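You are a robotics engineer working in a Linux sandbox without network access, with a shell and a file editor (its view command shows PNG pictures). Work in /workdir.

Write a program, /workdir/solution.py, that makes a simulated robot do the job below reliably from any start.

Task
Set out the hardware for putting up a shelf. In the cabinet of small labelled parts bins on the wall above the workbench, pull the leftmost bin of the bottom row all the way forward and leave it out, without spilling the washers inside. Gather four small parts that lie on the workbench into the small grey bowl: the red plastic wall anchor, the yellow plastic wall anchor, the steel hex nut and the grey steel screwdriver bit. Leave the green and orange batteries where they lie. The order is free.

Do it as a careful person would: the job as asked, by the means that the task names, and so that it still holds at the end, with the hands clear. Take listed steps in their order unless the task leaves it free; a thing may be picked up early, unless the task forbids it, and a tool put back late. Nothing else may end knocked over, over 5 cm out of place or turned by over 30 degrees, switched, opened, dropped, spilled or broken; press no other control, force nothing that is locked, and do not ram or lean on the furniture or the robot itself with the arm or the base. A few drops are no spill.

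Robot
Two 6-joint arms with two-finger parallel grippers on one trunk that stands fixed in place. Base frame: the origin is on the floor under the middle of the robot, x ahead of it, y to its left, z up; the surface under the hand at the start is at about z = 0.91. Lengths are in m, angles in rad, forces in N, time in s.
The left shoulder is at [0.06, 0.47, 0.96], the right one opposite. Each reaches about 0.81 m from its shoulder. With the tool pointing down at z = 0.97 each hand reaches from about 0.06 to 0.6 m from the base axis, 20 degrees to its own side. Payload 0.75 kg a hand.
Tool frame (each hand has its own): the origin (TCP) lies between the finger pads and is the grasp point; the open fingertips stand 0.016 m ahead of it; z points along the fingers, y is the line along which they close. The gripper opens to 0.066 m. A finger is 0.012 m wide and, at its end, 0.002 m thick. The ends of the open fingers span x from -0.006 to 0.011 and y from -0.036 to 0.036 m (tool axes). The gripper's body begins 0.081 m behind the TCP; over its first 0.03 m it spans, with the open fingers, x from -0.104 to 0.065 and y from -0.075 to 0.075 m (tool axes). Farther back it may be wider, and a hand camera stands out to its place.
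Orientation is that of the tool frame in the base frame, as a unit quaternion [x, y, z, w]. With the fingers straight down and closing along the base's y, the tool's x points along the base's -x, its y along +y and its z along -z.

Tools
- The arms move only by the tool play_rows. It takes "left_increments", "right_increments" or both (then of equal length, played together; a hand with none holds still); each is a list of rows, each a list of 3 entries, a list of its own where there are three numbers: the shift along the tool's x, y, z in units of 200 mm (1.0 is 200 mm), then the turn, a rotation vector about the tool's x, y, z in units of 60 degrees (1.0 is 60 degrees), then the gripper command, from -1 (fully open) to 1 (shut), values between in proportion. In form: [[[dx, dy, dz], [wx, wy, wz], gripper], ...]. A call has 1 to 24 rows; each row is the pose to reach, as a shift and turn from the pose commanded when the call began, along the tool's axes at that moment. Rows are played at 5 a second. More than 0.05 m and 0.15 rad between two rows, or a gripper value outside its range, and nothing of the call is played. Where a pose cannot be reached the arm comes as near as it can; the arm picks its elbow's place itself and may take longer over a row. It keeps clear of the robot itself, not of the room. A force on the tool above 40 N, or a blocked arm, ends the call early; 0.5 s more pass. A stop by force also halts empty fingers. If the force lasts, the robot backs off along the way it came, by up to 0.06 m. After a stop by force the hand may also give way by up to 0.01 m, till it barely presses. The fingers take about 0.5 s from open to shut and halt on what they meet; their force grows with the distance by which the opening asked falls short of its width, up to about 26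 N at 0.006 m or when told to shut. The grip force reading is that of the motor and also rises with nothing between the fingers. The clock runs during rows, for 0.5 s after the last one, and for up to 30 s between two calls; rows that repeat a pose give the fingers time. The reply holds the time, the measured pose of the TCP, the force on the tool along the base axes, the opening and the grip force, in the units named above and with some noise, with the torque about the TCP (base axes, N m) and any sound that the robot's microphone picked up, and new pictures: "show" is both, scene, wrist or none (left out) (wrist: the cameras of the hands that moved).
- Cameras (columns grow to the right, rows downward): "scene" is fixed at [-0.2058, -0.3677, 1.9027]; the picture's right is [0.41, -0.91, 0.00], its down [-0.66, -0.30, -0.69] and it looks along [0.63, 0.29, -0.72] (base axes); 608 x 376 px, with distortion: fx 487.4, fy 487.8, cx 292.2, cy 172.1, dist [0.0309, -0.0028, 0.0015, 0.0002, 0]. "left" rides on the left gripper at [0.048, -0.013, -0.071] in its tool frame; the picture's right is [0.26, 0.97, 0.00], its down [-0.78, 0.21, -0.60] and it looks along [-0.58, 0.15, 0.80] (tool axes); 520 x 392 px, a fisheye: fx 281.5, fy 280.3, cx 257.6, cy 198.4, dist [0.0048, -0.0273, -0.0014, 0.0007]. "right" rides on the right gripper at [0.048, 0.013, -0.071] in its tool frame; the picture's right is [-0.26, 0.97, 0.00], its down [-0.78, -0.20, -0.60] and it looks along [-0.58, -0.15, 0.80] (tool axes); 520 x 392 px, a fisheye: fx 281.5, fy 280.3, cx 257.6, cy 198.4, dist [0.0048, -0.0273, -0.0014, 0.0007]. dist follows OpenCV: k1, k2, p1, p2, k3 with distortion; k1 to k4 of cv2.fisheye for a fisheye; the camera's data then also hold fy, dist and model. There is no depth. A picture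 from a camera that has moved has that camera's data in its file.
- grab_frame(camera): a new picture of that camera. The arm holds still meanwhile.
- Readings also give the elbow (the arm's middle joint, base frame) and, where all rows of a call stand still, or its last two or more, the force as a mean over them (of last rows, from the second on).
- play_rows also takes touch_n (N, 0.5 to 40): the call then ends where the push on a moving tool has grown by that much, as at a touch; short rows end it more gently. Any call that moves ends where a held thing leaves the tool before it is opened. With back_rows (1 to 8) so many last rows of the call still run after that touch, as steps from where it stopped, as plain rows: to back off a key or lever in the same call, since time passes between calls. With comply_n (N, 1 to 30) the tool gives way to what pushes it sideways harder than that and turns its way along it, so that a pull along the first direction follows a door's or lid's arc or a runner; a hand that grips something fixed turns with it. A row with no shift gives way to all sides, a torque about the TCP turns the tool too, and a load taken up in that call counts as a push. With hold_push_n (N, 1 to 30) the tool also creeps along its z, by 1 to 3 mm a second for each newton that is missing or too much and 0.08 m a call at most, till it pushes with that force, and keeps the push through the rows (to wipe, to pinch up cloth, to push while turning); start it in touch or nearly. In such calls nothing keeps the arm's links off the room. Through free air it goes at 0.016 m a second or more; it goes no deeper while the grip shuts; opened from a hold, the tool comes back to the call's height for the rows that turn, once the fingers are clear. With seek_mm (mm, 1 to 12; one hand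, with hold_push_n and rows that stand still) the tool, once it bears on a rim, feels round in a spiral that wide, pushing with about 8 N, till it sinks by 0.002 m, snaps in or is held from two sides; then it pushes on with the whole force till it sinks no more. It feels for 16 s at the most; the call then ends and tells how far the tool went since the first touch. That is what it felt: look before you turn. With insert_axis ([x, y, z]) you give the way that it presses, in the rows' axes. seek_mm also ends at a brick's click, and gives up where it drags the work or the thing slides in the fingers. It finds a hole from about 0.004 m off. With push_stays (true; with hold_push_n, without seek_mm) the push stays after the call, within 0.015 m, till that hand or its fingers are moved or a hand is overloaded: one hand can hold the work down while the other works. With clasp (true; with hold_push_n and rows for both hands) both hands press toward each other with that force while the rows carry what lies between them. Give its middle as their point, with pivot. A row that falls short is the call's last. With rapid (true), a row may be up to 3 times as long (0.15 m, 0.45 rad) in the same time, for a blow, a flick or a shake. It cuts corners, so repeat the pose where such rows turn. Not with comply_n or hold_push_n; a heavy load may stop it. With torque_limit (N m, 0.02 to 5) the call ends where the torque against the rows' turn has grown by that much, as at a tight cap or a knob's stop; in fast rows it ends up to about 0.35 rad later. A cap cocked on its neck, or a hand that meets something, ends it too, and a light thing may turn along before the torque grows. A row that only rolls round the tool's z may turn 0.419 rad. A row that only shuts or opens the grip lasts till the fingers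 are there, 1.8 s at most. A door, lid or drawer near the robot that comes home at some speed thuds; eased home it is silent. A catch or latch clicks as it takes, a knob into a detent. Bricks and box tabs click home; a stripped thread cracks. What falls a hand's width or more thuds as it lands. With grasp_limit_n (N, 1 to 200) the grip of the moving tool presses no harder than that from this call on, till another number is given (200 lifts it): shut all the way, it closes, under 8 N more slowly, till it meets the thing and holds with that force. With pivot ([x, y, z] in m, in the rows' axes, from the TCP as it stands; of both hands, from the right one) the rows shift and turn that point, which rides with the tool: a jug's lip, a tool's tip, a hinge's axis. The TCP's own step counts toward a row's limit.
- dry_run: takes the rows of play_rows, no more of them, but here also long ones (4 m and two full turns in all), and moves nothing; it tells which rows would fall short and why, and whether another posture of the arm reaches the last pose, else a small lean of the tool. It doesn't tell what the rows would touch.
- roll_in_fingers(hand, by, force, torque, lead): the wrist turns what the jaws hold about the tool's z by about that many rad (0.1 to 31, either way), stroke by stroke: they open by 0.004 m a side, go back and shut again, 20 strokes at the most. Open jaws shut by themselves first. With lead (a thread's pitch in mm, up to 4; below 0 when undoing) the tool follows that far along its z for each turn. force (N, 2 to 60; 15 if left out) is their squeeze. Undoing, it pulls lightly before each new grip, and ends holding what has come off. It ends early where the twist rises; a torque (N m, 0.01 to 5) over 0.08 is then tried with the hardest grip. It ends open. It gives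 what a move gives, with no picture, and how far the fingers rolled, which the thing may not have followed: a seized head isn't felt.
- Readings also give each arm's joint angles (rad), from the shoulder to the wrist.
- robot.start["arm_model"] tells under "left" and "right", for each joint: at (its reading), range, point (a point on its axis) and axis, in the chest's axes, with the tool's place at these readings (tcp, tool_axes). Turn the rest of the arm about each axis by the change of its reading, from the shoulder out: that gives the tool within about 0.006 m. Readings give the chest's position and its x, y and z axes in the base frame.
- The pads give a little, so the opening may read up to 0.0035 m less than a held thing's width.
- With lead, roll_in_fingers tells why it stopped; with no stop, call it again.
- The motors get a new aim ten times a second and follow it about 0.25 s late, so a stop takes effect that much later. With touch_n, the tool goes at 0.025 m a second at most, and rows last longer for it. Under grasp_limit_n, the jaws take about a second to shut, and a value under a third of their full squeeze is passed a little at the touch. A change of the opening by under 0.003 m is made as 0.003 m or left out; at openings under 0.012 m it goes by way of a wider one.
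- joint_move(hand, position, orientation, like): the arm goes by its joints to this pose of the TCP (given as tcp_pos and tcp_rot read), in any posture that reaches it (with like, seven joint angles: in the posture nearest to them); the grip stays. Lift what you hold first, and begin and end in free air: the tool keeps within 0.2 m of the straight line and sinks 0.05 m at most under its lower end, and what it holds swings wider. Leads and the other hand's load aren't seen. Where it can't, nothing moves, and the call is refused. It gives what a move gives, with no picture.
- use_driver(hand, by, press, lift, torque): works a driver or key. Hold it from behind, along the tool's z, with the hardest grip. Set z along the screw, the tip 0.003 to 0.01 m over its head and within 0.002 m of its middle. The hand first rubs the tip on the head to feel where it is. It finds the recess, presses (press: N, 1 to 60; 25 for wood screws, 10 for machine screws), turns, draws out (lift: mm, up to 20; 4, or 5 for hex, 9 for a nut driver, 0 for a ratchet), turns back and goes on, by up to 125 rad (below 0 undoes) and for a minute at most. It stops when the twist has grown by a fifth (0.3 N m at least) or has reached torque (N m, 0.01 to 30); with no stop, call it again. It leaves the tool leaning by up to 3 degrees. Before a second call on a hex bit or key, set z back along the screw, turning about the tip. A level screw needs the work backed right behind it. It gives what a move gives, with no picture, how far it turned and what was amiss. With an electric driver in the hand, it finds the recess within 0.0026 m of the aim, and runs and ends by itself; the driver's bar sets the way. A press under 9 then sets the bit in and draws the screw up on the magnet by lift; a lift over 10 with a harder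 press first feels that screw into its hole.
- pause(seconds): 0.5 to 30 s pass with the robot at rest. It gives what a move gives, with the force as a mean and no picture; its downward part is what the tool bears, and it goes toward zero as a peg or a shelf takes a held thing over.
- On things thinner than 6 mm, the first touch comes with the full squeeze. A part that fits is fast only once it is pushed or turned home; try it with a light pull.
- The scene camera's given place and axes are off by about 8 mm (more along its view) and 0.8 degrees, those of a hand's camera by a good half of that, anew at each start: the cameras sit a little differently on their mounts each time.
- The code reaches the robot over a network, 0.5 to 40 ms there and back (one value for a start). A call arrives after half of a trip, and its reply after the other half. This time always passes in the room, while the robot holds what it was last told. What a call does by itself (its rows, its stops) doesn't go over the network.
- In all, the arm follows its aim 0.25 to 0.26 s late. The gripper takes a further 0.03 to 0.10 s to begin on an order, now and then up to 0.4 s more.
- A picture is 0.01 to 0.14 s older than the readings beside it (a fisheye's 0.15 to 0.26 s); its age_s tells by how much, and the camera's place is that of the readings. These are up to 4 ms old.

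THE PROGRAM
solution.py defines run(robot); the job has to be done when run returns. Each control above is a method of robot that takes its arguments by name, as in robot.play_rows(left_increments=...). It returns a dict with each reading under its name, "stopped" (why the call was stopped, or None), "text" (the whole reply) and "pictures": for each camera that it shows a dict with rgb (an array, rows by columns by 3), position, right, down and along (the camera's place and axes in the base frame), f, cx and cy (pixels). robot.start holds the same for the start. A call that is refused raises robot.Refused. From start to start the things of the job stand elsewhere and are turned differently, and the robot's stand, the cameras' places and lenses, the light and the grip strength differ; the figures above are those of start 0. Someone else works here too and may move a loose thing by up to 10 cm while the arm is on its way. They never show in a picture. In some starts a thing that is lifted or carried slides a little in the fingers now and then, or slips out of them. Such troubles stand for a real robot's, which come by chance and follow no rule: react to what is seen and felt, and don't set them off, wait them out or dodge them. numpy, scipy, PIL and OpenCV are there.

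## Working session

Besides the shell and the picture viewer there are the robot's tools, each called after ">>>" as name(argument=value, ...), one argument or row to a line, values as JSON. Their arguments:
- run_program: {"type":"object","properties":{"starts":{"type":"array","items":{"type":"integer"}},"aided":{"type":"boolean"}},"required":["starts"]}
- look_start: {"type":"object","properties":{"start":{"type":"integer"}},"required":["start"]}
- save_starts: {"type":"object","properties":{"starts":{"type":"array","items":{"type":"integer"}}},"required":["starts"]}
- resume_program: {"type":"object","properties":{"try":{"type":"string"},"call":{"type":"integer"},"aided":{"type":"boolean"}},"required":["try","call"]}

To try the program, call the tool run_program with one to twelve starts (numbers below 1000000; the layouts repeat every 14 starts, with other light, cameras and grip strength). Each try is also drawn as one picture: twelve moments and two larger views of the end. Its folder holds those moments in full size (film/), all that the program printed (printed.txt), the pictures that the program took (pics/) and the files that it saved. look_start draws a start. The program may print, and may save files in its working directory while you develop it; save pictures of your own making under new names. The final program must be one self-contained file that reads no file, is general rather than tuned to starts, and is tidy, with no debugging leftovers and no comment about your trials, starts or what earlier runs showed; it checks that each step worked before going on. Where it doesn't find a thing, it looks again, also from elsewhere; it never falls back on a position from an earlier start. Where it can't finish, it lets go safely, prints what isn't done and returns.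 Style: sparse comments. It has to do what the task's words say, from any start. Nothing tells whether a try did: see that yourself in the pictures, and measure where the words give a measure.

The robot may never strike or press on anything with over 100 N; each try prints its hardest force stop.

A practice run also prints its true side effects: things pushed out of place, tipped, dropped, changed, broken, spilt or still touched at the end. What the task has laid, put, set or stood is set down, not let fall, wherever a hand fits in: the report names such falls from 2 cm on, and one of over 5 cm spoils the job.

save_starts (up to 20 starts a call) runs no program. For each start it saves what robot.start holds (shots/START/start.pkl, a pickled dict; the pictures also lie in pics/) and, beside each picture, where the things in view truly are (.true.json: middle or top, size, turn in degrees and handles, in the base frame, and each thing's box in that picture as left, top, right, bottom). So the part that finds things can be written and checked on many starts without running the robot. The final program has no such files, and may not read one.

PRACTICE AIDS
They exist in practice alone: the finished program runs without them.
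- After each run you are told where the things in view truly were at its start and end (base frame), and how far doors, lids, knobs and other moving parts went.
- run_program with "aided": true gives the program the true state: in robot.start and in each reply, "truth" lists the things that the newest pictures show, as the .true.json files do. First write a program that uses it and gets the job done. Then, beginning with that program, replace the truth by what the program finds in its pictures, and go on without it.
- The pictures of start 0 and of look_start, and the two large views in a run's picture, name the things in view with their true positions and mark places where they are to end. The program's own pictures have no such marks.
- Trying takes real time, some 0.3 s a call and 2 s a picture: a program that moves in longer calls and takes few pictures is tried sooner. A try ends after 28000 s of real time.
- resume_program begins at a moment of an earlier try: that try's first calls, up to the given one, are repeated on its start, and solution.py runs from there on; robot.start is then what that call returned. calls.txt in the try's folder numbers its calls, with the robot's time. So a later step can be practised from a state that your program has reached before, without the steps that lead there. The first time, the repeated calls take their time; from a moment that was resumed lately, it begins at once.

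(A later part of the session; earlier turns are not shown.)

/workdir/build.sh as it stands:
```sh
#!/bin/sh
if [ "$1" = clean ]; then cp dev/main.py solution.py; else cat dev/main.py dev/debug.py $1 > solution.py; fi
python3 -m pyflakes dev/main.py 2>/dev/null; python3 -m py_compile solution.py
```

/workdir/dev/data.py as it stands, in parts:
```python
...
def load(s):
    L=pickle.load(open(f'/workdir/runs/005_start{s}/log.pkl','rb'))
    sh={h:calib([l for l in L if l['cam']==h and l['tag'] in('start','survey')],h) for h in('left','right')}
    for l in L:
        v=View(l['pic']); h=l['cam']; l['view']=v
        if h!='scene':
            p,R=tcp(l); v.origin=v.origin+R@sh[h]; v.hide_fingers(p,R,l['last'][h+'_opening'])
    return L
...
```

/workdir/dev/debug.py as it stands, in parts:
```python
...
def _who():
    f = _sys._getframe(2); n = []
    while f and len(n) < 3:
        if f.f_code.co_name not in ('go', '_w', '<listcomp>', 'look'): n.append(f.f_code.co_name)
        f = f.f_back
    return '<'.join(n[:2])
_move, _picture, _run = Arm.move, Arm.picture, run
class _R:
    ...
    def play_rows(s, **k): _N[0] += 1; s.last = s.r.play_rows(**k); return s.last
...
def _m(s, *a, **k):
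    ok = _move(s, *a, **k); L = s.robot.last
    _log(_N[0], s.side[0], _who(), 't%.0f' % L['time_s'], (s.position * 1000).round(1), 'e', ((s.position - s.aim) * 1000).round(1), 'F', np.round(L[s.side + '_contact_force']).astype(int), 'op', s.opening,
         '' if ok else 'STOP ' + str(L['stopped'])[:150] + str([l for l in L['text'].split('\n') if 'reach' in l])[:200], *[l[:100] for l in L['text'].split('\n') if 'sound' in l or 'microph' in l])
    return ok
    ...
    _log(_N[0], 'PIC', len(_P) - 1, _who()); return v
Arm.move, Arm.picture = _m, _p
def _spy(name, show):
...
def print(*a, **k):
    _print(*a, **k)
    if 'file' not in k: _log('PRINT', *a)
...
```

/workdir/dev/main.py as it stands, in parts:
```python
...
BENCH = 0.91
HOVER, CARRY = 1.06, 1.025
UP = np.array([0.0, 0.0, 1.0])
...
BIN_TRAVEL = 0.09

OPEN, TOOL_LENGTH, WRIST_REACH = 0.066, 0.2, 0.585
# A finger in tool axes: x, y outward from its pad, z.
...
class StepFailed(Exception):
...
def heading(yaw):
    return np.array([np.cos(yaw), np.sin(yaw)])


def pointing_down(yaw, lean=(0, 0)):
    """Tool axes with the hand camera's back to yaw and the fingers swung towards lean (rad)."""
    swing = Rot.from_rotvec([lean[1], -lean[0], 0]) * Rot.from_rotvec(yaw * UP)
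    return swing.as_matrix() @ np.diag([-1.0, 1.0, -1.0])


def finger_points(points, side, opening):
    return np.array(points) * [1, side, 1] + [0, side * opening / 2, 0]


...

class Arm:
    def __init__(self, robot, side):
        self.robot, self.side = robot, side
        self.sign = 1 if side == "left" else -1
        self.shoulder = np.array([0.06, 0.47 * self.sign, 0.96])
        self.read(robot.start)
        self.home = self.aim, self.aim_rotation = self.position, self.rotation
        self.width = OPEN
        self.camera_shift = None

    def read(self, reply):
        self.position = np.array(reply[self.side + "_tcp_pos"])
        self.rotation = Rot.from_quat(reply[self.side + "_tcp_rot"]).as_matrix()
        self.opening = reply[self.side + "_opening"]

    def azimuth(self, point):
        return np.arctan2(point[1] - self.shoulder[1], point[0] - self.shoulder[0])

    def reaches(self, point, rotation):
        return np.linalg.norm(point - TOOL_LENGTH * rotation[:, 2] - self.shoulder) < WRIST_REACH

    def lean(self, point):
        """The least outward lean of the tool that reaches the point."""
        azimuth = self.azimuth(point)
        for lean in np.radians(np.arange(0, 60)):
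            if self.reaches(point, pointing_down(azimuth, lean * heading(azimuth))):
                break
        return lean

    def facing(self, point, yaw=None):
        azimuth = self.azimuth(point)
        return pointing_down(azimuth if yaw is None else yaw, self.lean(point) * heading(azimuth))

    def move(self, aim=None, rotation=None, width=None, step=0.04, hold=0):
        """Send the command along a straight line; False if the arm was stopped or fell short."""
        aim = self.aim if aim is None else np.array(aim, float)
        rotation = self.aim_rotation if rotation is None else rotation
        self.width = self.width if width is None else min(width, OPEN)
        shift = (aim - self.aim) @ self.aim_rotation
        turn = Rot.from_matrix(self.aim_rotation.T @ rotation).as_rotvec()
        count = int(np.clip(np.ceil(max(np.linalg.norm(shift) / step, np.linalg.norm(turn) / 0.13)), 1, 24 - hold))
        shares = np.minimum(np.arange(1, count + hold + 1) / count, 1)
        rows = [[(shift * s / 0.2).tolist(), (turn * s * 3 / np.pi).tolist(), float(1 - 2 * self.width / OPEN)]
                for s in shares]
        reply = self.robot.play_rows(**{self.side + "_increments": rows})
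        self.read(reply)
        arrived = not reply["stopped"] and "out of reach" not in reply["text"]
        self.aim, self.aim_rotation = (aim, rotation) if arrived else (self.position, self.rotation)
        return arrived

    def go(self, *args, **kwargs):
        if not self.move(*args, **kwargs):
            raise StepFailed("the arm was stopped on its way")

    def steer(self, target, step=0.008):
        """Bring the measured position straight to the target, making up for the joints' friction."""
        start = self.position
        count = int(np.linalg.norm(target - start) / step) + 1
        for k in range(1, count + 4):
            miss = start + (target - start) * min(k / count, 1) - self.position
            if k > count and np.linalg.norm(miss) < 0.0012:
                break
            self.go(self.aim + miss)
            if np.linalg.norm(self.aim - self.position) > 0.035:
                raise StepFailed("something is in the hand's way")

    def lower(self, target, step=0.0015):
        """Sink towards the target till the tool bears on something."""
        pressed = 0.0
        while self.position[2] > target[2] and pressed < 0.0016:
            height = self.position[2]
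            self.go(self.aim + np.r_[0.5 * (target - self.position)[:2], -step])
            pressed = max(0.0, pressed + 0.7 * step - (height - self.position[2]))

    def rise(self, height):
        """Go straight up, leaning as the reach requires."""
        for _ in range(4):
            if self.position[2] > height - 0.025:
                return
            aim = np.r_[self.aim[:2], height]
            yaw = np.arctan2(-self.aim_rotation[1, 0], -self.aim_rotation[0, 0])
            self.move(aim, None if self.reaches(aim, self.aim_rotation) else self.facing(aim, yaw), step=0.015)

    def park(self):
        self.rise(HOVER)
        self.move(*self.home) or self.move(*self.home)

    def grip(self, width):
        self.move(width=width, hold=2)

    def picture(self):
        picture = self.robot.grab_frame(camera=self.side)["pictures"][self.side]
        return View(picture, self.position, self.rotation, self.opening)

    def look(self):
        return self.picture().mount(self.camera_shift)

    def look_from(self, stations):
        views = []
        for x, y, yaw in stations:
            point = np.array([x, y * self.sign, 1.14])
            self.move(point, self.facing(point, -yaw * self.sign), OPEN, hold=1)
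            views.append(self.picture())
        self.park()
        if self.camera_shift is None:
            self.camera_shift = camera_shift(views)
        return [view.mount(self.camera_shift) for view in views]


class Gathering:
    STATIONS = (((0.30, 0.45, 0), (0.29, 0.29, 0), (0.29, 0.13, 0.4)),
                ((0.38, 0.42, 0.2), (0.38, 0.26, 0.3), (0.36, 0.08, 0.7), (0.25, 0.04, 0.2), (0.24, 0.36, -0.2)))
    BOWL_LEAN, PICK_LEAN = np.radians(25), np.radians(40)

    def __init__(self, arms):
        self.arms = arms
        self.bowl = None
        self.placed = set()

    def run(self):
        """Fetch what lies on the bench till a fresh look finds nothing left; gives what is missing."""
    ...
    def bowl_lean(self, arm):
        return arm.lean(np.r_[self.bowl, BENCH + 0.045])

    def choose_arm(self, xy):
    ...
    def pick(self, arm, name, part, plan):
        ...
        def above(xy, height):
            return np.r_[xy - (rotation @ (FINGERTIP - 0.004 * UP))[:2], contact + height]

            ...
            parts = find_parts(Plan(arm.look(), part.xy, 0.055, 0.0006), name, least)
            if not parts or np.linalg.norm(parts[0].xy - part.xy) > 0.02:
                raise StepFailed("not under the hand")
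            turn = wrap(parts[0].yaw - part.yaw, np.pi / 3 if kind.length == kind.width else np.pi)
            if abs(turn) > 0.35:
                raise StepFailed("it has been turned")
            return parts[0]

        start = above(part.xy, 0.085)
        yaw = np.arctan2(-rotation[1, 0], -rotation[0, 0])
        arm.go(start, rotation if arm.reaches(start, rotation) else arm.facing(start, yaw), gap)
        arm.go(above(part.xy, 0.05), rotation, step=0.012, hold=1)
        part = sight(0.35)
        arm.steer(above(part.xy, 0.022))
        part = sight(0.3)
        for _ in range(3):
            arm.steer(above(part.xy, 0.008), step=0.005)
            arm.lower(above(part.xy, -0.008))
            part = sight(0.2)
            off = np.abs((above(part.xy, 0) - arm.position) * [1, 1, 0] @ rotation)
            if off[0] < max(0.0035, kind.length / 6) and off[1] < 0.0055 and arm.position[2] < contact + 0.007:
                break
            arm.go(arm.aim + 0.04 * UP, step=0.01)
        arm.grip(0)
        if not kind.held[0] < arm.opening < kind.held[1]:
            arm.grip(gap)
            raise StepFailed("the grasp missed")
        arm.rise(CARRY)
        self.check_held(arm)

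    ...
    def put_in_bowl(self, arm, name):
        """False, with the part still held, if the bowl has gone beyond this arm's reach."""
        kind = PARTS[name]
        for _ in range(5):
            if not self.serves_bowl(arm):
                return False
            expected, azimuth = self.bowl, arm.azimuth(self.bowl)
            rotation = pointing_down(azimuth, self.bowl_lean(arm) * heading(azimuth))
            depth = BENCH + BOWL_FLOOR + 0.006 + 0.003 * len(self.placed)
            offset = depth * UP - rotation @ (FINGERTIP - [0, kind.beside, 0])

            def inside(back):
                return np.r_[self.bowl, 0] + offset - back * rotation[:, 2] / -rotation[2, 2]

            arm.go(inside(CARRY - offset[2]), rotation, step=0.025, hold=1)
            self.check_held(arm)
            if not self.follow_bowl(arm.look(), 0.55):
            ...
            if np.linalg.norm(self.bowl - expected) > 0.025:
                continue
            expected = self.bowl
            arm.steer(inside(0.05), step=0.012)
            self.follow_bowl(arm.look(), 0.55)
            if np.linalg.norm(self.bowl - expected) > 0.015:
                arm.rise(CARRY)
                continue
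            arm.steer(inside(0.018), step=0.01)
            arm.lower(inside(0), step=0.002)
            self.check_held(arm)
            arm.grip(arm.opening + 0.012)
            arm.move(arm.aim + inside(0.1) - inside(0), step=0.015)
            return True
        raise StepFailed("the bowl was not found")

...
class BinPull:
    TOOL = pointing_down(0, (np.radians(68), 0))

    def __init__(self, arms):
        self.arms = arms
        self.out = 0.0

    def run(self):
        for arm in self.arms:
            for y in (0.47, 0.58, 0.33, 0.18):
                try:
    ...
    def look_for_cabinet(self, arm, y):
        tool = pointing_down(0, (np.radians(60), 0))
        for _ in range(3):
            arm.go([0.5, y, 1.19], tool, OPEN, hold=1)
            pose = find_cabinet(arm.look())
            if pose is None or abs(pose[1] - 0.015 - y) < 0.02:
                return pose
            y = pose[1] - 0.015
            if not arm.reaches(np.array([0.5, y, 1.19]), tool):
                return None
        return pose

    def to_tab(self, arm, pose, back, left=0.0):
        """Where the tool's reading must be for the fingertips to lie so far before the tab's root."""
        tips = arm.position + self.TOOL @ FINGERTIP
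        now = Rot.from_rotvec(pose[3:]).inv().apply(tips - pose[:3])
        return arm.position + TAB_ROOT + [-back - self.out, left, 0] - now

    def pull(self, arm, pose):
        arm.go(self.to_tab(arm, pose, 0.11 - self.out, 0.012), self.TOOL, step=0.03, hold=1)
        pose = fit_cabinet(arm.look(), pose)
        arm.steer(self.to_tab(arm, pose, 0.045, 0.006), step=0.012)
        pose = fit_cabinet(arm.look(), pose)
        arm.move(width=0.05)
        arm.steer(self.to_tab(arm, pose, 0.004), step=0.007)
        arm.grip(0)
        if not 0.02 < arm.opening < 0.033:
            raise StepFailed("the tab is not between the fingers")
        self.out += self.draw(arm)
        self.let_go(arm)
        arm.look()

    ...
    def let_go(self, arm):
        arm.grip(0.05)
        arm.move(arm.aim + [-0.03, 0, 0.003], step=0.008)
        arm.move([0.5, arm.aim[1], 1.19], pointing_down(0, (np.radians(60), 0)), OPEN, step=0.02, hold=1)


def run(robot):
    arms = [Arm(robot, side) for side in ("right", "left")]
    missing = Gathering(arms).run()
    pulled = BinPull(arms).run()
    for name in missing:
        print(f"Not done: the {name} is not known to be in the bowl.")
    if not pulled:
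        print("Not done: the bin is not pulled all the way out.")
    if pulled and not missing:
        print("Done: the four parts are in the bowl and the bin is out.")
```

```bash
cd /workdir && python3 - <<'E'
s=open('dev/main.py').read()
a=s.index('class Arm:'); b=s.index('    def picture(self):')
s=s[:a]+'''class Arm:
    """Moves the measured pose of one hand, leading each big joint by what its friction holds back."""

    def __init__(self, robot, side):
        self.robot, self.side = robot, side
        self.sign = 1 if side == "left" else -1
        self.shoulder = np.array([0.06, 0.47 * self.sign, 0.96])
        self.read(robot.start)
        self.home = self.position, self.rotation
        self.sent, self.attitude = self.home, self.rotation
        self.width = OPEN
        self.camera_shift = None

    def read(self, reply):
        self.position = np.array(reply[self.side + "_tcp_pos"])
        self.rotation = Rot.from_quat(reply[self.side + "_tcp_rot"]).as_matrix()
        self.opening = reply[self.side + "_opening"]

    def wrist(self, point, rotation):
        return point - TOOL_LENGTH * rotation[:, 2] - self.shoulder

    def reaches(self, point, rotation):
        return np.linalg.norm(self.wrist(point, rotation)) < WRIST_REACH

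    def joints(self, point, rotation):
        """Turn of the waist, rise of the upper arm, and rise of the forearm against it."""
        x, y, z = wrist = self.wrist(point, rotation)
        bend = np.arccos(min(np.linalg.norm(wrist), 0.6) / (2 * LINK))
        return np.array([np.arctan2(y, x), np.arctan2(z, np.hypot(x, y)) + bend, -2 * bend])

    def command(self, joints, lag, attitude):
        waist, upper, elbow = joints - lag
        out, up = LINK * (heading(upper) + heading(upper + elbow))
        lead = Rot.from_euler("ZYZ", [waist, lag[1] + lag[2], -joints[0]]).as_matrix()
        rotation = lead @ attitude
        return self.shoulder + np.r_[out * heading(waist), up] + TOOL_LENGTH * rotation[:, 2], rotation

    def azimuth(self, point):
        return np.arctan2(point[1] - self.shoulder[1], point[0] - self.shoulder[0])

    def leaning(self, point, lean, yaw=None):
        azimuth = self.azimuth(point)
        return pointing_down(azimuth if yaw is None else yaw, lean * heading(azimuth))

    def lean(self, point):
        """The least outward lean of the tool that reaches the point."""
        return next((lean for lean in LEANS if self.reaches(point, self.leaning(point, lean))), LEANS[-1])

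    def facing(self, point, yaw=None):
        return self.leaning(point, self.lean(point), yaw)

    def play(self, poses):
        """Send the poses as rows; False if the arm was stopped or fell short."""
        for first in range(0, len(poses), 24):
            chunk, (origin, axes) = poses[first:first + 24], self.sent
            rows = [[((point - origin) @ axes / 0.2).tolist(),
                     (Rot.from_matrix(axes.T @ rotation).as_rotvec() * 3 / np.pi).tolist(),
                     float(1 - 2 * self.width / OPEN)] for point, rotation in chunk]
            reply = self.robot.play_rows(**{self.side + "_increments": rows})
            self.read(reply)
            self.sent = chunk[-1]
            if reply["stopped"] or "out of reach" in reply["text"]:
                self.sent, self.attitude = (self.position, self.rotation), self.rotation
                return False
        return True

    def move(self, target, attitude=None, width=None, step=0.035):
        self.width = self.width if width is None else width
        shift, first = target - self.position, self.attitude
        turn = np.zeros(3) if attitude is None else Rot.from_matrix(attitude @ first.T).as_rotvec()
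        count = int(max(np.linalg.norm(shift) / step, np.linalg.norm(turn) / 0.12)) + 1
        joints = self.joints(self.position, self.rotation)
        lag = joints - self.joints(*self.sent)
        poses = []
        for share in np.arange(1, count + 1) / count:
            turned = Rot.from_rotvec(share * turn).as_matrix()
            point, rotation = self.position + share * shift, turned @ self.rotation
            ahead = self.joints(point, rotation)
            rising = LAG_RISING * [1, np.linalg.norm(self.wrist(point, rotation)[:2]), 1]
            wanted = np.select([ahead > joints + 0.0007, ahead < joints - 0.0007],
                               [np.minimum(lag, rising), np.maximum(lag, LAG_FALLING)], lag)
            if np.abs(wanted - lag).max() > 0.008:
                poses.append(self.command(joints, wanted, self.attitude))
            joints, lag, self.attitude = ahead, wanted, turned @ first
            poses.append(self.command(joints, lag, self.attitude))
        return self.play(poses)

    def go(self, *args, **kwargs):
        if not self.move(*args, **kwargs):
            raise StepFailed("the arm was stopped on its way")

    def steer(self, target, attitude=None, step=0.008):
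        """Go to the target slowly and exactly."""
        if np.linalg.norm(target - self.position) > 0.012:
            short = target - 0.005 * (target - self.position) / np.linalg.norm(target - self.position)
            self.go(short, attitude, step=step)
        for _ in range(3):
            self.go(target, attitude, step=step)
            if np.linalg.norm(target - self.position) < 0.002:
                break

    def lower(self, target, step=0.0015):
        """Sink towards the target till the tool bears on something."""
        pressed = 0.0
        while self.position[2] > target[2] and pressed < 1.1 * step:
            height = self.position[2]
            self.go(self.position + np.r_[np.clip(0.5 * (target - self.position)[:2], -0.001, 0.001), -step])
            pressed = max(0.0, pressed + 0.7 * step - (height - self.position[2]))

    def rise(self, height):
        """Go straight up, leaning further if the reach requires it."""
        for _ in range(3):
            if self.position[2] < height - 0.012:
                point = np.r_[self.position[:2], height]
                self.move(point, self.in_reach(point, self.attitude), step=0.015)

    def in_reach(self, point, rotation):
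        return rotation if self.reaches(point, rotation) else self.facing(point, np.arctan2(*-rotation[1::-1, 0]))

    def park(self):
        self.rise(HOVER)
        if not self.move(*self.home):
            self.move(*self.home)

    def grip(self, width):
        self.width = min(width, OPEN)
        self.play([self.sent] * 3)

'''+s[b:]
s=s.replace('''        picture = self.robot.grab_frame''','''        picture = self.robot.grab_frame''')
s=s.replace("OPEN, TOOL_LENGTH, WRIST_REACH = 0.066, 0.2, 0.585","""OPEN, TOOL_LENGTH, LINK, WRIST_REACH = 0.066, 0.2, 0.303, 0.58
LEANS = np.radians(np.arange(60))
# How far waist, shoulder (per metre of reach) and elbow come to rest from their command.
LAG_RISING, LAG_FALLING = np.array([-0.003, -0.068, -0.008]), np.array([0.001, 0.004, 0.004])""")
s=s.replace("HOVER, CARRY = 1.06, 1.025","HOVER, CARRY = 1.05, 1.015")
s=s.replace(", hold=1","")
s=s.replace('''        start = above(part.xy, 0.085)
        yaw = np.arctan2(-rotation[1, 0], -rotation[0, 0])
        arm.go(start, rotation if arm.reaches(start, rotation) else arm.facing(start, yaw), gap)
''','''        start = above(part.xy, 0.085)
        arm.go(start, arm.in_reach(start, rotation), gap)
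''').replace("arm.go(arm.aim + 0.04 * UP, step=0.01)","arm.go(arm.position + 0.014 * UP, step=0.007)")
s=s.replace('''        return arm.lean(np.r_[self.bowl, BENCH + 0.045])
''','''        """The least lean with which the tool can be slid into the bowl along its own axis."""
        floor = np.r_[self.bowl, BENCH + 0.03]
        for lean in LEANS:
            rotation = arm.leaning(floor, lean)
            if arm.reaches(floor, rotation) and arm.reaches(backed(floor, rotation, CARRY - floor[2]), rotation):
                break
        return lean
''')
s=s.replace('''def finger_points(''','''def backed(point, rotation, height):
    """The point, drawn back along the tool's axis till it is so much higher."""
    return point + height * rotation[:, 2] / rotation[2, 2]


def finger_points(''')
s=s.replace('''            expected, azimuth = self.bowl, arm.azimuth(self.bowl)
            rotation = pointing_down(azimuth, self.bowl_lean(arm) * heading(azimuth))
''','''            expected, rotation = self.bowl, arm.leaning(self.bowl, self.bowl_lean(arm))
''').replace('''            def inside(back):
                return np.r_[self.bowl, 0] + offset - back * rotation[:, 2] / -rotation[2, 2]
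''','''            def inside(height):
                return backed(np.r_[self.bowl, 0] + offset, rotation, height)
''').replace("arm.move(arm.aim + inside(0.1) - inside(0), step=0.015)","arm.move(backed(arm.position, rotation, CARRY - arm.position[2]), step=0.015)")
s=s.replace("arm.steer(inside(0.018), step=0.01)","arm.steer(inside(0.014))")
s=s.replace("BOWL_LEAN, PICK_LEAN = np.radians(25), np.radians(40)","BOWL_LEAN, PICK_LEAN = np.radians(25.5), np.radians(40)")
a=s.index('        arm.move(width=0.05)'); b=s.index('def run(robot):')
s=s[:a]+'''        arm.grip(0.05)
        target = self.to_tab(arm, pose, 0.0065)
        arm.steer(target - [0.006, 0, 0])
        arm.move(target, step=0.003)
        arm.grip(0)
        if not 0.02 < arm.opening < 0.033:
            raise StepFailed("the tab is not between the fingers")
        self.out += self.draw(arm)
        self.let_go(arm)
        arm.look()

    def draw(self, arm):
        """Pull along the runners till the bin stops; gives the way that it came."""
        start, strain = arm.position, 0.0
        for _ in range(50):
            left = BIN_TRAVEL - self.out - (start - arm.position)[0]
            step = 0.012 if 0.02 < left < BIN_TRAVEL - 0.004 else 0.002
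            before = arm.position
            moved = arm.move(np.r_[before[0] - step, (start + before)[1:] / 2], step=0.004)
            strain = max(0.0, strain + 0.6 * step - (before - arm.position)[0]) if moved else 0.0
            if arm.opening < 0.02 or strain > (0.0014 if left < 0.005 else 0.008):
                break
        return (start - arm.position)[0]

    def let_go(self, arm):
        arm.grip(0.05)
        arm.move(arm.position + [-0.03, 0, 0.003], step=0.008)
        arm.move(np.array([0.5, arm.position[1], 1.19]), self.LOOKING, OPEN, step=0.02)


'''+s[b:]
s=s.replace('''    TOOL = pointing_down(0, (np.radians(68), 0))
''','''    LOOKING, TOOL = pointing_down(0, (np.radians(60), 0)), pointing_down(0, (np.radians(70), 0))
''').replace('''        tool = pointing_down(0, (np.radians(60), 0))
''','').replace("arm.go([0.5, y, 1.19], tool, OPEN)","arm.go(np.array([0.5, y, 1.19]), self.LOOKING, OPEN)").replace("1.19]), tool)","1.19]), self.LOOKING)")
open('dev/main.py','w').write(s)
d=open('dev/debug.py').read()
d=d.replace("_move, _picture, _run = Arm.move,","_move, _picture, _run = Arm.play,").replace("Arm.move, Arm.picture = _m, _p","""_mv = Arm.move
def _w(s, t, *a, **k):
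    s._t = t; return _mv(s, t, *a, **k)
Arm.play, Arm.picture, Arm.move = _m, _p, _w""").replace("('go', '_w',","('go', 'move', '_w',")
d=d.replace("'e', ((s.position - s.aim) * 1000).round(1),","'e', ((s.position - getattr(s, '_t', s.position)) * 1000).round(1), 'lag', np.degrees(s.joints(s.position, s.rotation) - s.joints(*s.sent)).round(1),")
open('dev/debug.py','w').write(d)
E
./build.sh; python3 - <<'E'
import sys,pickle; sys.path.insert(0,'/workdir/dev')
from main import *
np.set_printoptions(precision=4,suppress=True)
class R:
    start=pickle.load(open('/workdir/shots/0/start.pkl','rb'))
a=Arm(R,'right'); p=np.array([0.4,-0.1,1.0]); M=a.leaning(p,0.2,0.3)
q=a.joints(p,M); c=a.command(q,np.zeros(3),M); print(c[0]-p,np.abs(c[1]-M).max())
c=a.command(q,np.array([0.01,-0.04,-0.01]),M); print(c[0]-p,q-a.joints(*c), c[1][:,2],M[:,2], np.arctan2(*-M[1::-1,0]))
E
```

```text
[-0. -0.  0.] 0.0
[ 0.0037 -0.0034  0.0236] [ 0.01 -0.04 -0.01] [ 0.1692  0.1805 -0.9689] [ 0.1344  0.1463 -0.9801] 0.29119795794147446
```

```bash
cd /workdir && ls && wc -l dev/main.py && cat dev/main.py | sed -n 1,420p
```

```text
__pycache__
build.sh
dev
mont.py
pics
runs
shots
showlog.py
solution.py
start0
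summ.py
t1.py
t10.py
t11.py
t12.py
t13.py
t2.py
t3.py
t4.py
t5.py
t6.py
t7.py
t8.py
t9.py
v
815 dev/main.py
"""Gather four small parts into the grey bowl and pull out the lower left bin of the wall cabinet."""
from collections import namedtuple

import cv2
import numpy as np
from scipy.optimize import least_squares
from scipy.spatial.transform import Rotation as Rot

Kind = namedtuple("Kind", "length width tint held beside")
Sighting = namedtuple("Sighting", "score xy yaw")

BENCH = 0.91
HOVER, CARRY = 1.05, 1.015
UP = np.array([0.0, 0.0, 1.0])

# Tints are log(R/G) and log(G/B), less those of the wood.
GREY = (-0.14, -0.24)
PARTS = {
    "hex nut": Kind(0.020, 0.020, GREY, (0.0155, 0.024), -0.008),
    "screwdriver bit": Kind(0.050, 0.007, GREY, (0.003, 0.010), 0.009),
    "red anchor": Kind(0.035, 0.009, (0.55, -0.25), (0.003, 0.012), -0.007),
    "yellow anchor": Kind(0.035, 0.009, (-0.08, 0.45), (0.003, 0.012), 0.007),
}
BOWL_RADIUS, BOWL_HEIGHT, BOWL_FLOOR = 0.06, 0.053, 0.007

# The cabinet, from the lower left corner of its bins' fronts.
BIN_WIDTH, BIN_HEIGHT, COLUMN_PITCH, ROW_PITCH, ROWS, COLUMNS = 0.072, 0.0505, 0.078, 0.0625, 3, 5
TAB_ROOT = np.array([0.0, -BIN_WIDTH / 2, 0.0125])
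BIN_TRAVEL = 0.09

OPEN, TOOL_LENGTH, LINK, WRIST_REACH = 0.066, 0.2, 0.303, 0.58
LEANS = np.radians(np.arange(60))
# How far waist, shoulder (per metre of reach) and elbow come to rest from their command.
LAG_RISING, LAG_FALLING = np.array([-0.003, -0.068, -0.008]), np.array([0.001, 0.004, 0.004])
# A finger in tool axes: x, y outward from its pad, z.
FINGERTIP = np.array([0.004, 0.0, 0.016])
TIP_NEAR, TIP_FAR = (0.0087, 0.0, 0.016), (-0.0007, -0.0005, 0.016)
KNEE, SPINE = (0.0186, 0.0238, -0.0353), (-0.029, 0.0079, -0.05)
FINGER = [TIP_NEAR, TIP_FAR, KNEE, SPINE, (0.0185, 0.006, -0.037), (0.025, 0.027, -0.042),
          (0.025, 0.027, -0.058), (0.019, 0.006, -0.07), (-0.04, 0.009, -0.07), (-0.04, 0.027, -0.07)]


class StepFailed(Exception):
    pass


def wrap(angle, period=2 * np.pi):
    return (angle + period / 2) % period - period / 2


def heading(yaw):
    return np.array([np.cos(yaw), np.sin(yaw)])


def pointing_down(yaw, lean=(0, 0)):
    """Tool axes with the hand camera's back to yaw and the fingers swung towards lean (rad)."""
    swing = Rot.from_rotvec([lean[1], -lean[0], 0]) * Rot.from_rotvec(yaw * UP)
    return swing.as_matrix() @ np.diag([-1.0, 1.0, -1.0])


def backed(point, rotation, height):
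    """The point, drawn back along the tool's axis till it is so much higher."""
    return point + height * rotation[:, 2] / rotation[2, 2]


def finger_points(points, side, opening):
    return np.array(points) * [1, side, 1] + [0, side * opening / 2, 0]


def along_edges(edges, count=12):
    edges, t = np.array(edges, float), np.linspace(0.08, 0.92, count)[:, None, None]
    points = (edges[:, 0] * (1 - t) + edges[:, 1] * t).reshape(-1, 3)
    return points, np.tile(edges[:, 1] - edges[:, 0], (count, 1))


def ramp(x, low, high):
    return np.clip((x - low) / (high - low), 0, 1).astype(np.float32)


def blur(image, sigma):
    return cv2.GaussianBlur(image, (0, 0), sigma)


def offsets(half, pitch):
    n = round(half / pitch)
    return np.stack(np.mgrid[-n:n + 1, -n:n + 1], -1) * pitch


def mean_over(image, region):
    return cv2.filter2D(image, -1, np.float32(region / region.sum()), borderType=cv2.BORDER_CONSTANT)


class View:
    """A hand camera's picture, with the tool's pose and the pixels that show the room."""

    def __init__(self, picture, position, rotation, opening):
        self.rgb = picture["rgb"].astype(np.float32)
        self.light = blur(np.log(self.rgb[..., 0] + 10), 0.7)
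        self.origin = np.array(picture["position"], float)
        self.axes = Rot.from_matrix(np.transpose([picture[k] for k in ("right", "down", "along")])).as_matrix()
        self.focal = np.array([picture["f"], picture["fy"]])
        self.centre = np.array([picture["cx"], picture["cy"]])
        self.dist = np.r_[picture["dist"][::-1], 1]
        self.position, self.rotation, self.opening = position, rotation, opening
        self.clear = cv2.erode(np.uint8(self.rgb.max(2) > 3), np.ones((7, 7), np.uint8))

    def project(self, points):
        q = (points - self.origin) @ self.axes
        r = np.hypot(q[..., 0], q[..., 1]) + 1e-12
        angle = np.arctan2(r, q[..., 2])
        radius = np.where(angle < 1.25, angle * np.polyval(self.dist, angle ** 2), 5.0)
        return q[..., :2] * (radius / r)[..., None] * self.focal + self.centre

    def sample(self, points):
        uv = np.float32(self.project(points))
        return cv2.remap(self.rgb, uv, None, cv2.INTER_LINEAR), cv2.remap(self.clear, uv, None, cv2.INTER_NEAREST) > 0

    def normals(self, points, directions):
        normal = (self.project(points + 0.01 * directions) - self.project(points)) @ [[0, -1], [1, 0]]
        return normal / (np.linalg.norm(normal, axis=1, keepdims=True) + 1e-12)

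    def from_tool(self, points):
        return points @ self.rotation.T + self.position

    def mount(self, shift):
        """Move the camera to its true place on the hand and mask the fingers."""
        self.origin += self.rotation @ shift
        for side in (-1, 1):
            corners = self.from_tool(finger_points(FINGER, side, self.opening))
            uv = self.project(np.linspace(corners[:, None], corners[None], 8).reshape(-1, 3))
            hull = cv2.convexHull(np.int32(uv[np.abs(uv - self.centre).max(1) < 400]))
            cv2.fillPoly(self.clear, [hull], 0)
            cv2.polylines(self.clear, [hull], True, 0, 7)
        return self


def fit_edges(view, light, edges, place, start, reaches):
    """Parameters of place() that lay the edges on the picture, bright side to their left.

    Also gives the share of each edge that matches and that is in view."""
    points, directions = along_edges(edges)
    x = np.array(start, float)
    for reach in reaches:
        placed = place(x, points)
        uv, normal = view.project(placed), view.normals(placed, place(x, points + directions) - placed)
        steps = np.arange(-reach - 1, reach + 1.1, 0.5)
        probes = np.float32(uv[:, None] + steps[:, None] * normal[:, None])
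        profile = cv2.remap(light, probes, None, cv2.INTER_LINEAR)
        clear = cv2.remap(view.clear, probes, None, cv2.INTER_NEAREST).all(1)
        rise = profile[:, 4:] - profile[:, :-4]
        good = clear & (rise.max(1) > 0.15)
        weight = np.maximum(rise - 0.7 * rise.max(1, keepdims=True), 0) + 1e-9
        found = uv + normal * (weight @ steps[2:-2] / weight.sum(1))[:, None]

        def misses(x):
            return np.r_[good * np.sum((view.project(place(x, points)) - found) * normal, 1), 20 * (x - start)]

        x = least_squares(misses, x, loss="cauchy", x_scale=0.001).x
    hit = good & (np.abs(misses(x)[:len(points)]) < 1.2)
    return x, hit.reshape(-1, len(edges)).mean(0), clear.reshape(-1, len(edges)).mean(0)


def camera_shift(views):
    """Where the camera sits against its given place, from the outline of the open fingers."""
    view, light = views[0], np.max([v.light for v in views], axis=0)
    edges = [finger_points(edge[::-side], side, view.opening) for side in (-1, 1)
             for edge in ((KNEE, TIP_NEAR), (TIP_NEAR, TIP_FAR), (TIP_FAR, SPINE))]

    def place(shift, points):
        return view.from_tool(points - shift)

    points, directions = along_edges(edges)
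    normal = view.normals(place(0, points), directions @ view.rotation.T)
    shifts = np.mgrid[-9:10, -9:10, -9:10].reshape(3, -1).T * 0.0018
    uv, soft = view.project(place(shifts[:, None], points)), blur(light, 3)
    outer, inner = (cv2.remap(soft, np.float32(uv + k * normal), None, cv2.INTER_LINEAR,
                              borderMode=cv2.BORDER_REPLICATE) for k in (4, -4))
    start = shifts[(outer - inner).mean(1).argmax()]
    return fit_edges(view, light, edges, place, start, (6, 4, 2))[0]


class Plan:
    """A view redrawn on a level plane, with each cell's tint against the wood of the bench."""

    def __init__(self, view, centre, half, pitch, height=0.004):
        self.pitch = pitch
        self.xy = offsets(half, pitch) + centre[:2]
        rgb, seen = view.sample(np.dstack([self.xy, np.full(self.xy.shape[:2], BENCH + height)]))
        self.seen = np.float32(seen)
        log = np.log(blur(rgb, 0.8) + 1)
        self.light = log[..., 1]
        # Bright pixels are paler than the surface they show.
        tint = log[..., :2] - log[..., 1:] + 0.31 * np.maximum(log[..., :1] - np.log(105), 0)
        wood = np.array([0.41, 0.62])
        for spread in (0.2, 0.1):
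            like = seen & (np.linalg.norm(tint - wood, axis=2) < spread)
            if like.any():
                wood = np.median(tint[like], axis=0)
        self.tint = np.float32(tint - wood)
        self.strength = np.linalg.norm(self.tint, axis=2) + 1e-6
        self.taken = ramp(self.strength, 0.1, 0.24) * self.seen
        self.free = self.seen - self.taken + 0.4 * (1 - self.seen)

    def likeness(self, tint):
        along = self.tint @ tint / np.linalg.norm(tint)
        return ramp(along / np.linalg.norm(tint), 0.25, 0.9) * ramp(along / self.strength, 0.7, 0.9) * self.seen

    def distance(self, xy):
        return np.linalg.norm(self.xy - xy, axis=2)

    def peaks(self, score, least, apart):
        score, found = score.copy(), []
        while score.max() > least:
            found.append(np.unravel_index(score.argmax(), score.shape))
            score[self.distance(self.xy[found[-1]]) < apart] = 0
        return found


def beyond(cells, kind, yaw):
    """How far cells lie beyond the ends and beyond the sides of a part."""
    return (np.abs(cells @ heading(yaw)) - kind.length / 2,
            np.abs(cells @ heading(yaw + np.pi / 2)) - kind.width / 2)


def find_parts(plan, name, least):
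    """Places where the part's colour fills its outline with bare wood around, best first."""
    kind = PARTS[name]
    colour = plan.likeness(kind.tint)
    if colour.sum() * plan.pitch ** 2 < 0.3 * kind.length * kind.width:
        return []
    colour += 0.4 * (1 - plan.seen)
    cells = offsets(kind.length / 2 + 0.01, plan.pitch)
    yaws = np.arange(18) * np.pi / 18
    if kind.length == kind.width:
        r = np.linalg.norm(cells, axis=2)
        outlines = [((r > 0.006) & (r < 0.009), (r > 0.014) & (r < 0.019))]
    else:
        outlines = [((a < -0.002) & (b < -0.001),
                     (a < 0) * (b > 0.002) * (b < 0.006) + 2.5 * (a > 0.005) * (a < 0.01) * (b < 0))
                    for a, b in (beyond(cells, kind, yaw) for yaw in yaws)]
    scores = [mean_over(colour, body) - 1.6 * (1 - mean_over(plan.free, around)) for body, around in outlines]
    best, turn = np.max(scores, 0), np.argmax(scores, 0)
    return [Sighting(best[at], *refine(plan, kind, plan.xy[at], yaws[turn[at]]))
            for at in plan.peaks(best, least, 0.025)]


def refine(plan, kind, xy, yaw):
    """A part's centre, and the direction of its length or of a pair of its flats."""
    hexagon = kind.length == kind.width
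    near = (plan.distance(xy) < kind.length) & (plan.seen > 0)
    cells, depth = plan.xy[near], (plan.tint @ kind.tint)[near]
    for _ in range(4):
        r = np.linalg.norm(cells - xy, axis=1)
        a, b = beyond(cells - xy, kind, yaw)
        inside = r < 0.0135 if hexagon else (a < 0.005) & (b < 0.0025)
        if not inside.any():
            break
        weight = ramp(depth / np.percentile(depth[inside], 80), 0.4, 0.7) * inside + 1e-9
        if hexagon:
            weight[r < 0.007] = 1
        xy = np.average(cells, 0, weight)
        order = 6 if hexagon else 2
        yaw = np.angle(np.sum(weight * ((cells - xy) @ [1, 1j]) ** order)) / order
    return xy, yaw


def find_bowl(view, centre, half):
    """Pale grey discs of the bowl's width at the height of its rim, best first."""
    plan = Plan(view, centre, half, 0.0015, BOWL_HEIGHT)
    r = np.linalg.norm(offsets(BOWL_RADIUS + 0.008, plan.pitch), axis=2) - BOWL_RADIUS
    grey = plan.likeness(GREY) * ramp(plan.light, 3.6, 4.1)

    def share(region):
        return mean_over(grey, region) / np.maximum(mean_over(plan.seen, region), 0.4)

    score = np.minimum(share(r < -0.015), share((r > -0.006) & (r < 0))) - share((r > 0.001) & (r < 0.007))
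    return [Sighting(score[at], plan.xy[at], 0) for at in plan.peaks(score, 0.5, 0.1)]


def find_cabinet(view):
    """The rough pose of the cabinet on the wall ahead, by the dark rails between its rows of bins."""
    pitch, top = 0.003, ROWS * ROW_PITCH
    right, up = np.mgrid[-30:131, -4:65] * pitch
    bins = (up > 0) & (up < top) & (up % ROW_PITCH < BIN_HEIGHT)
    rails = (up > -0.006) & (up < top) & ~bins
    inside, beside = (right > 0) & (right < COLUMNS * COLUMN_PITCH), right < -0.03
    regions = ((rails & inside, 1), (bins & inside, -1), (rails & beside, -0.4), (bins & beside, 0.4),
               (bins & (right < 0) & (right > -0.007), 0.25), (bins & (right > 0) & (right < 0.01), -0.25))
    kernel = np.float32(sum(weight * region / region.sum() for region, weight in regions))
    wall = offsets(0.45, pitch)[:, 60:-60] @ [[0, -1, 0], [0, 0, 1]]
    best, pose = 0.15, None
    for depth in np.arange(0.16, 0.41, 0.02):
        for roll in np.radians([-5, -2.5, 0, 2.5, 5]):
            points = view.position + [depth, 0, 0] + wall @ Rot.from_rotvec([roll, 0, 0]).as_matrix().T
            rgb, seen = view.sample(points)
            light = np.log(rgb[..., 0] + 5) * seen
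            dark = ramp(cv2.morphologyEx(light, cv2.MORPH_BLACKHAT, np.ones((9, 9), np.uint8)), 0.3, 0.9) * seen
            score = cv2.filter2D(dark, -1, kernel, anchor=(4, 30), borderType=cv2.BORDER_CONSTANT)
            at = np.unravel_index(score.argmax(), score.shape)
            if score[at] > best:
                best, pose = score[at], np.r_[points[at], roll, 0, 0]
    return pose


def posed(pose, points):
    return Rot.from_rotvec(pose[3:]).apply(points) + pose[:3]


def bin_edges(column, row):
    """Left, top and bottom edge of a bin's front."""
    left, low = -column * COLUMN_PITCH, row * ROW_PITCH
    right, high = left - BIN_WIDTH, low + BIN_HEIGHT
    return [((0, left, high), (0, left, low)), ((0, right, high), (0, left, high)), ((0, left, low), (0, right, low))]


def fit_cabinet(view, pose):
    sides = 2 * [bin_edges(0, row)[0] for row in range(ROWS)]
    levels = [edge for column in range(4) for row in range(ROWS) for edge in bin_edges(column, row)[1:]]
    pose, hit, clear = fit_edges(view, view.light, sides + levels, posed, pose, (12, 8, 5, 3, 2))
    if hit.sum() < 0.7 * clear.sum() or hit[:len(sides)].sum() < 1.2:
        raise StepFailed("the bins could not be made out")
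    return pose


class Arm:
    """Moves the measured pose of one hand, leading each big joint by what its friction holds back."""

    def __init__(self, robot, side):
        self.robot, self.side = robot, side
        self.sign = 1 if side == "left" else -1
        self.shoulder = np.array([0.06, 0.47 * self.sign, 0.96])
        self.read(robot.start)
        self.home = self.position, self.rotation
        self.sent, self.attitude = self.home, self.rotation
        self.width = OPEN
        self.camera_shift = None

    def read(self, reply):
        self.position = np.array(reply[self.side + "_tcp_pos"])
        self.rotation = Rot.from_quat(reply[self.side + "_tcp_rot"]).as_matrix()
        self.opening = reply[self.side + "_opening"]

    def wrist(self, point, rotation):
        return point - TOOL_LENGTH * rotation[:, 2] - self.shoulder

    def reaches(self, point, rotation):
        return np.linalg.norm(self.wrist(point, rotation)) < WRIST_REACH

    def joints(self, point, rotation):
        """Turn of the waist, rise of the upper arm, and rise of the forearm against it."""
        x, y, z = wrist = self.wrist(point, rotation)
        bend = np.arccos(min(np.linalg.norm(wrist), 0.6) / (2 * LINK))
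        return np.array([np.arctan2(y, x), np.arctan2(z, np.hypot(x, y)) + bend, -2 * bend])

    def command(self, joints, lag, attitude):
        waist, upper, elbow = joints - lag
        out, up = LINK * (heading(upper) + heading(upper + elbow))
        lead = Rot.from_euler("ZYZ", [waist, lag[1] + lag[2], -joints[0]]).as_matrix()
        rotation = lead @ attitude
        return self.shoulder + np.r_[out * heading(waist), up] + TOOL_LENGTH * rotation[:, 2], rotation

    def azimuth(self, point):
        return np.arctan2(point[1] - self.shoulder[1], point[0] - self.shoulder[0])

    def leaning(self, point, lean, yaw=None):
        azimuth = self.azimuth(point)
        return pointing_down(azimuth if yaw is None else yaw, lean * heading(azimuth))

    def lean(self, point):
        """The least outward lean of the tool that reaches the point."""
        return next((lean for lean in LEANS if self.reaches(point, self.leaning(point, lean))), LEANS[-1])

    def facing(self, point, yaw=None):
        return self.leaning(point, self.lean(point), yaw)

    def play(self, poses):
        """Send the poses as rows; False if the arm was stopped or fell short."""
        for first in range(0, len(poses), 24):
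            chunk, (origin, axes) = poses[first:first + 24], self.sent
            rows = [[((point - origin) @ axes / 0.2).tolist(),
                     (Rot.from_matrix(axes.T @ rotation).as_rotvec() * 3 / np.pi).tolist(),
                     float(1 - 2 * self.width / OPEN)] for point, rotation in chunk]
            reply = self.robot.play_rows(**{self.side + "_increments": rows})
            self.read(reply)
            self.sent = chunk[-1]
            if reply["stopped"] or "out of reach" in reply["text"]:
                self.sent, self.attitude = (self.position, self.rotation), self.rotation
                return False
        return True

    def move(self, target, attitude=None, width=None, step=0.035):
        self.width = self.width if width is None else width
        shift, first = target - self.position, self.attitude
        turn = np.zeros(3) if attitude is None else Rot.from_matrix(attitude @ first.T).as_rotvec()
        count = int(max(np.linalg.norm(shift) / step, np.linalg.norm(turn) / 0.12)) + 1
        joints = self.joints(self.position, self.rotation)
        lag = joints - self.joints(*self.sent)
        poses = []
        for share in np.arange(1, count + 1) / count:
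            turned = Rot.from_rotvec(share * turn).as_matrix()
            point, rotation = self.position + share * shift, turned @ self.rotation
            ahead = self.joints(point, rotation)
            rising = LAG_RISING * [1, np.linalg.norm(self.wrist(point, rotation)[:2]), 1]
            wanted = np.select([ahead > joints + 0.0007, ahead < joints - 0.0007],
                               [np.minimum(lag, rising), np.maximum(lag, LAG_FALLING)], lag)
            if np.abs(wanted - lag).max() > 0.008:
                poses.append(self.command(joints, wanted, self.attitude))
            joints, lag, self.attitude = ahead, wanted, turned @ first
            poses.append(self.command(joints, lag, self.attitude))
        return self.play(poses)

    def go(self, *args, **kwargs):
        if not self.move(*args, **kwargs):
            raise StepFailed("the arm was stopped on its way")

    def steer(self, target, attitude=None, step=0.008):
        """Go to the target slowly and exactly."""
        if np.linalg.norm(target - self.position) > 0.012:
            short = target - 0.005 * (target - self.position) / np.linalg.norm(target - self.position)
            self.go(short, attitude, step=step)
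```

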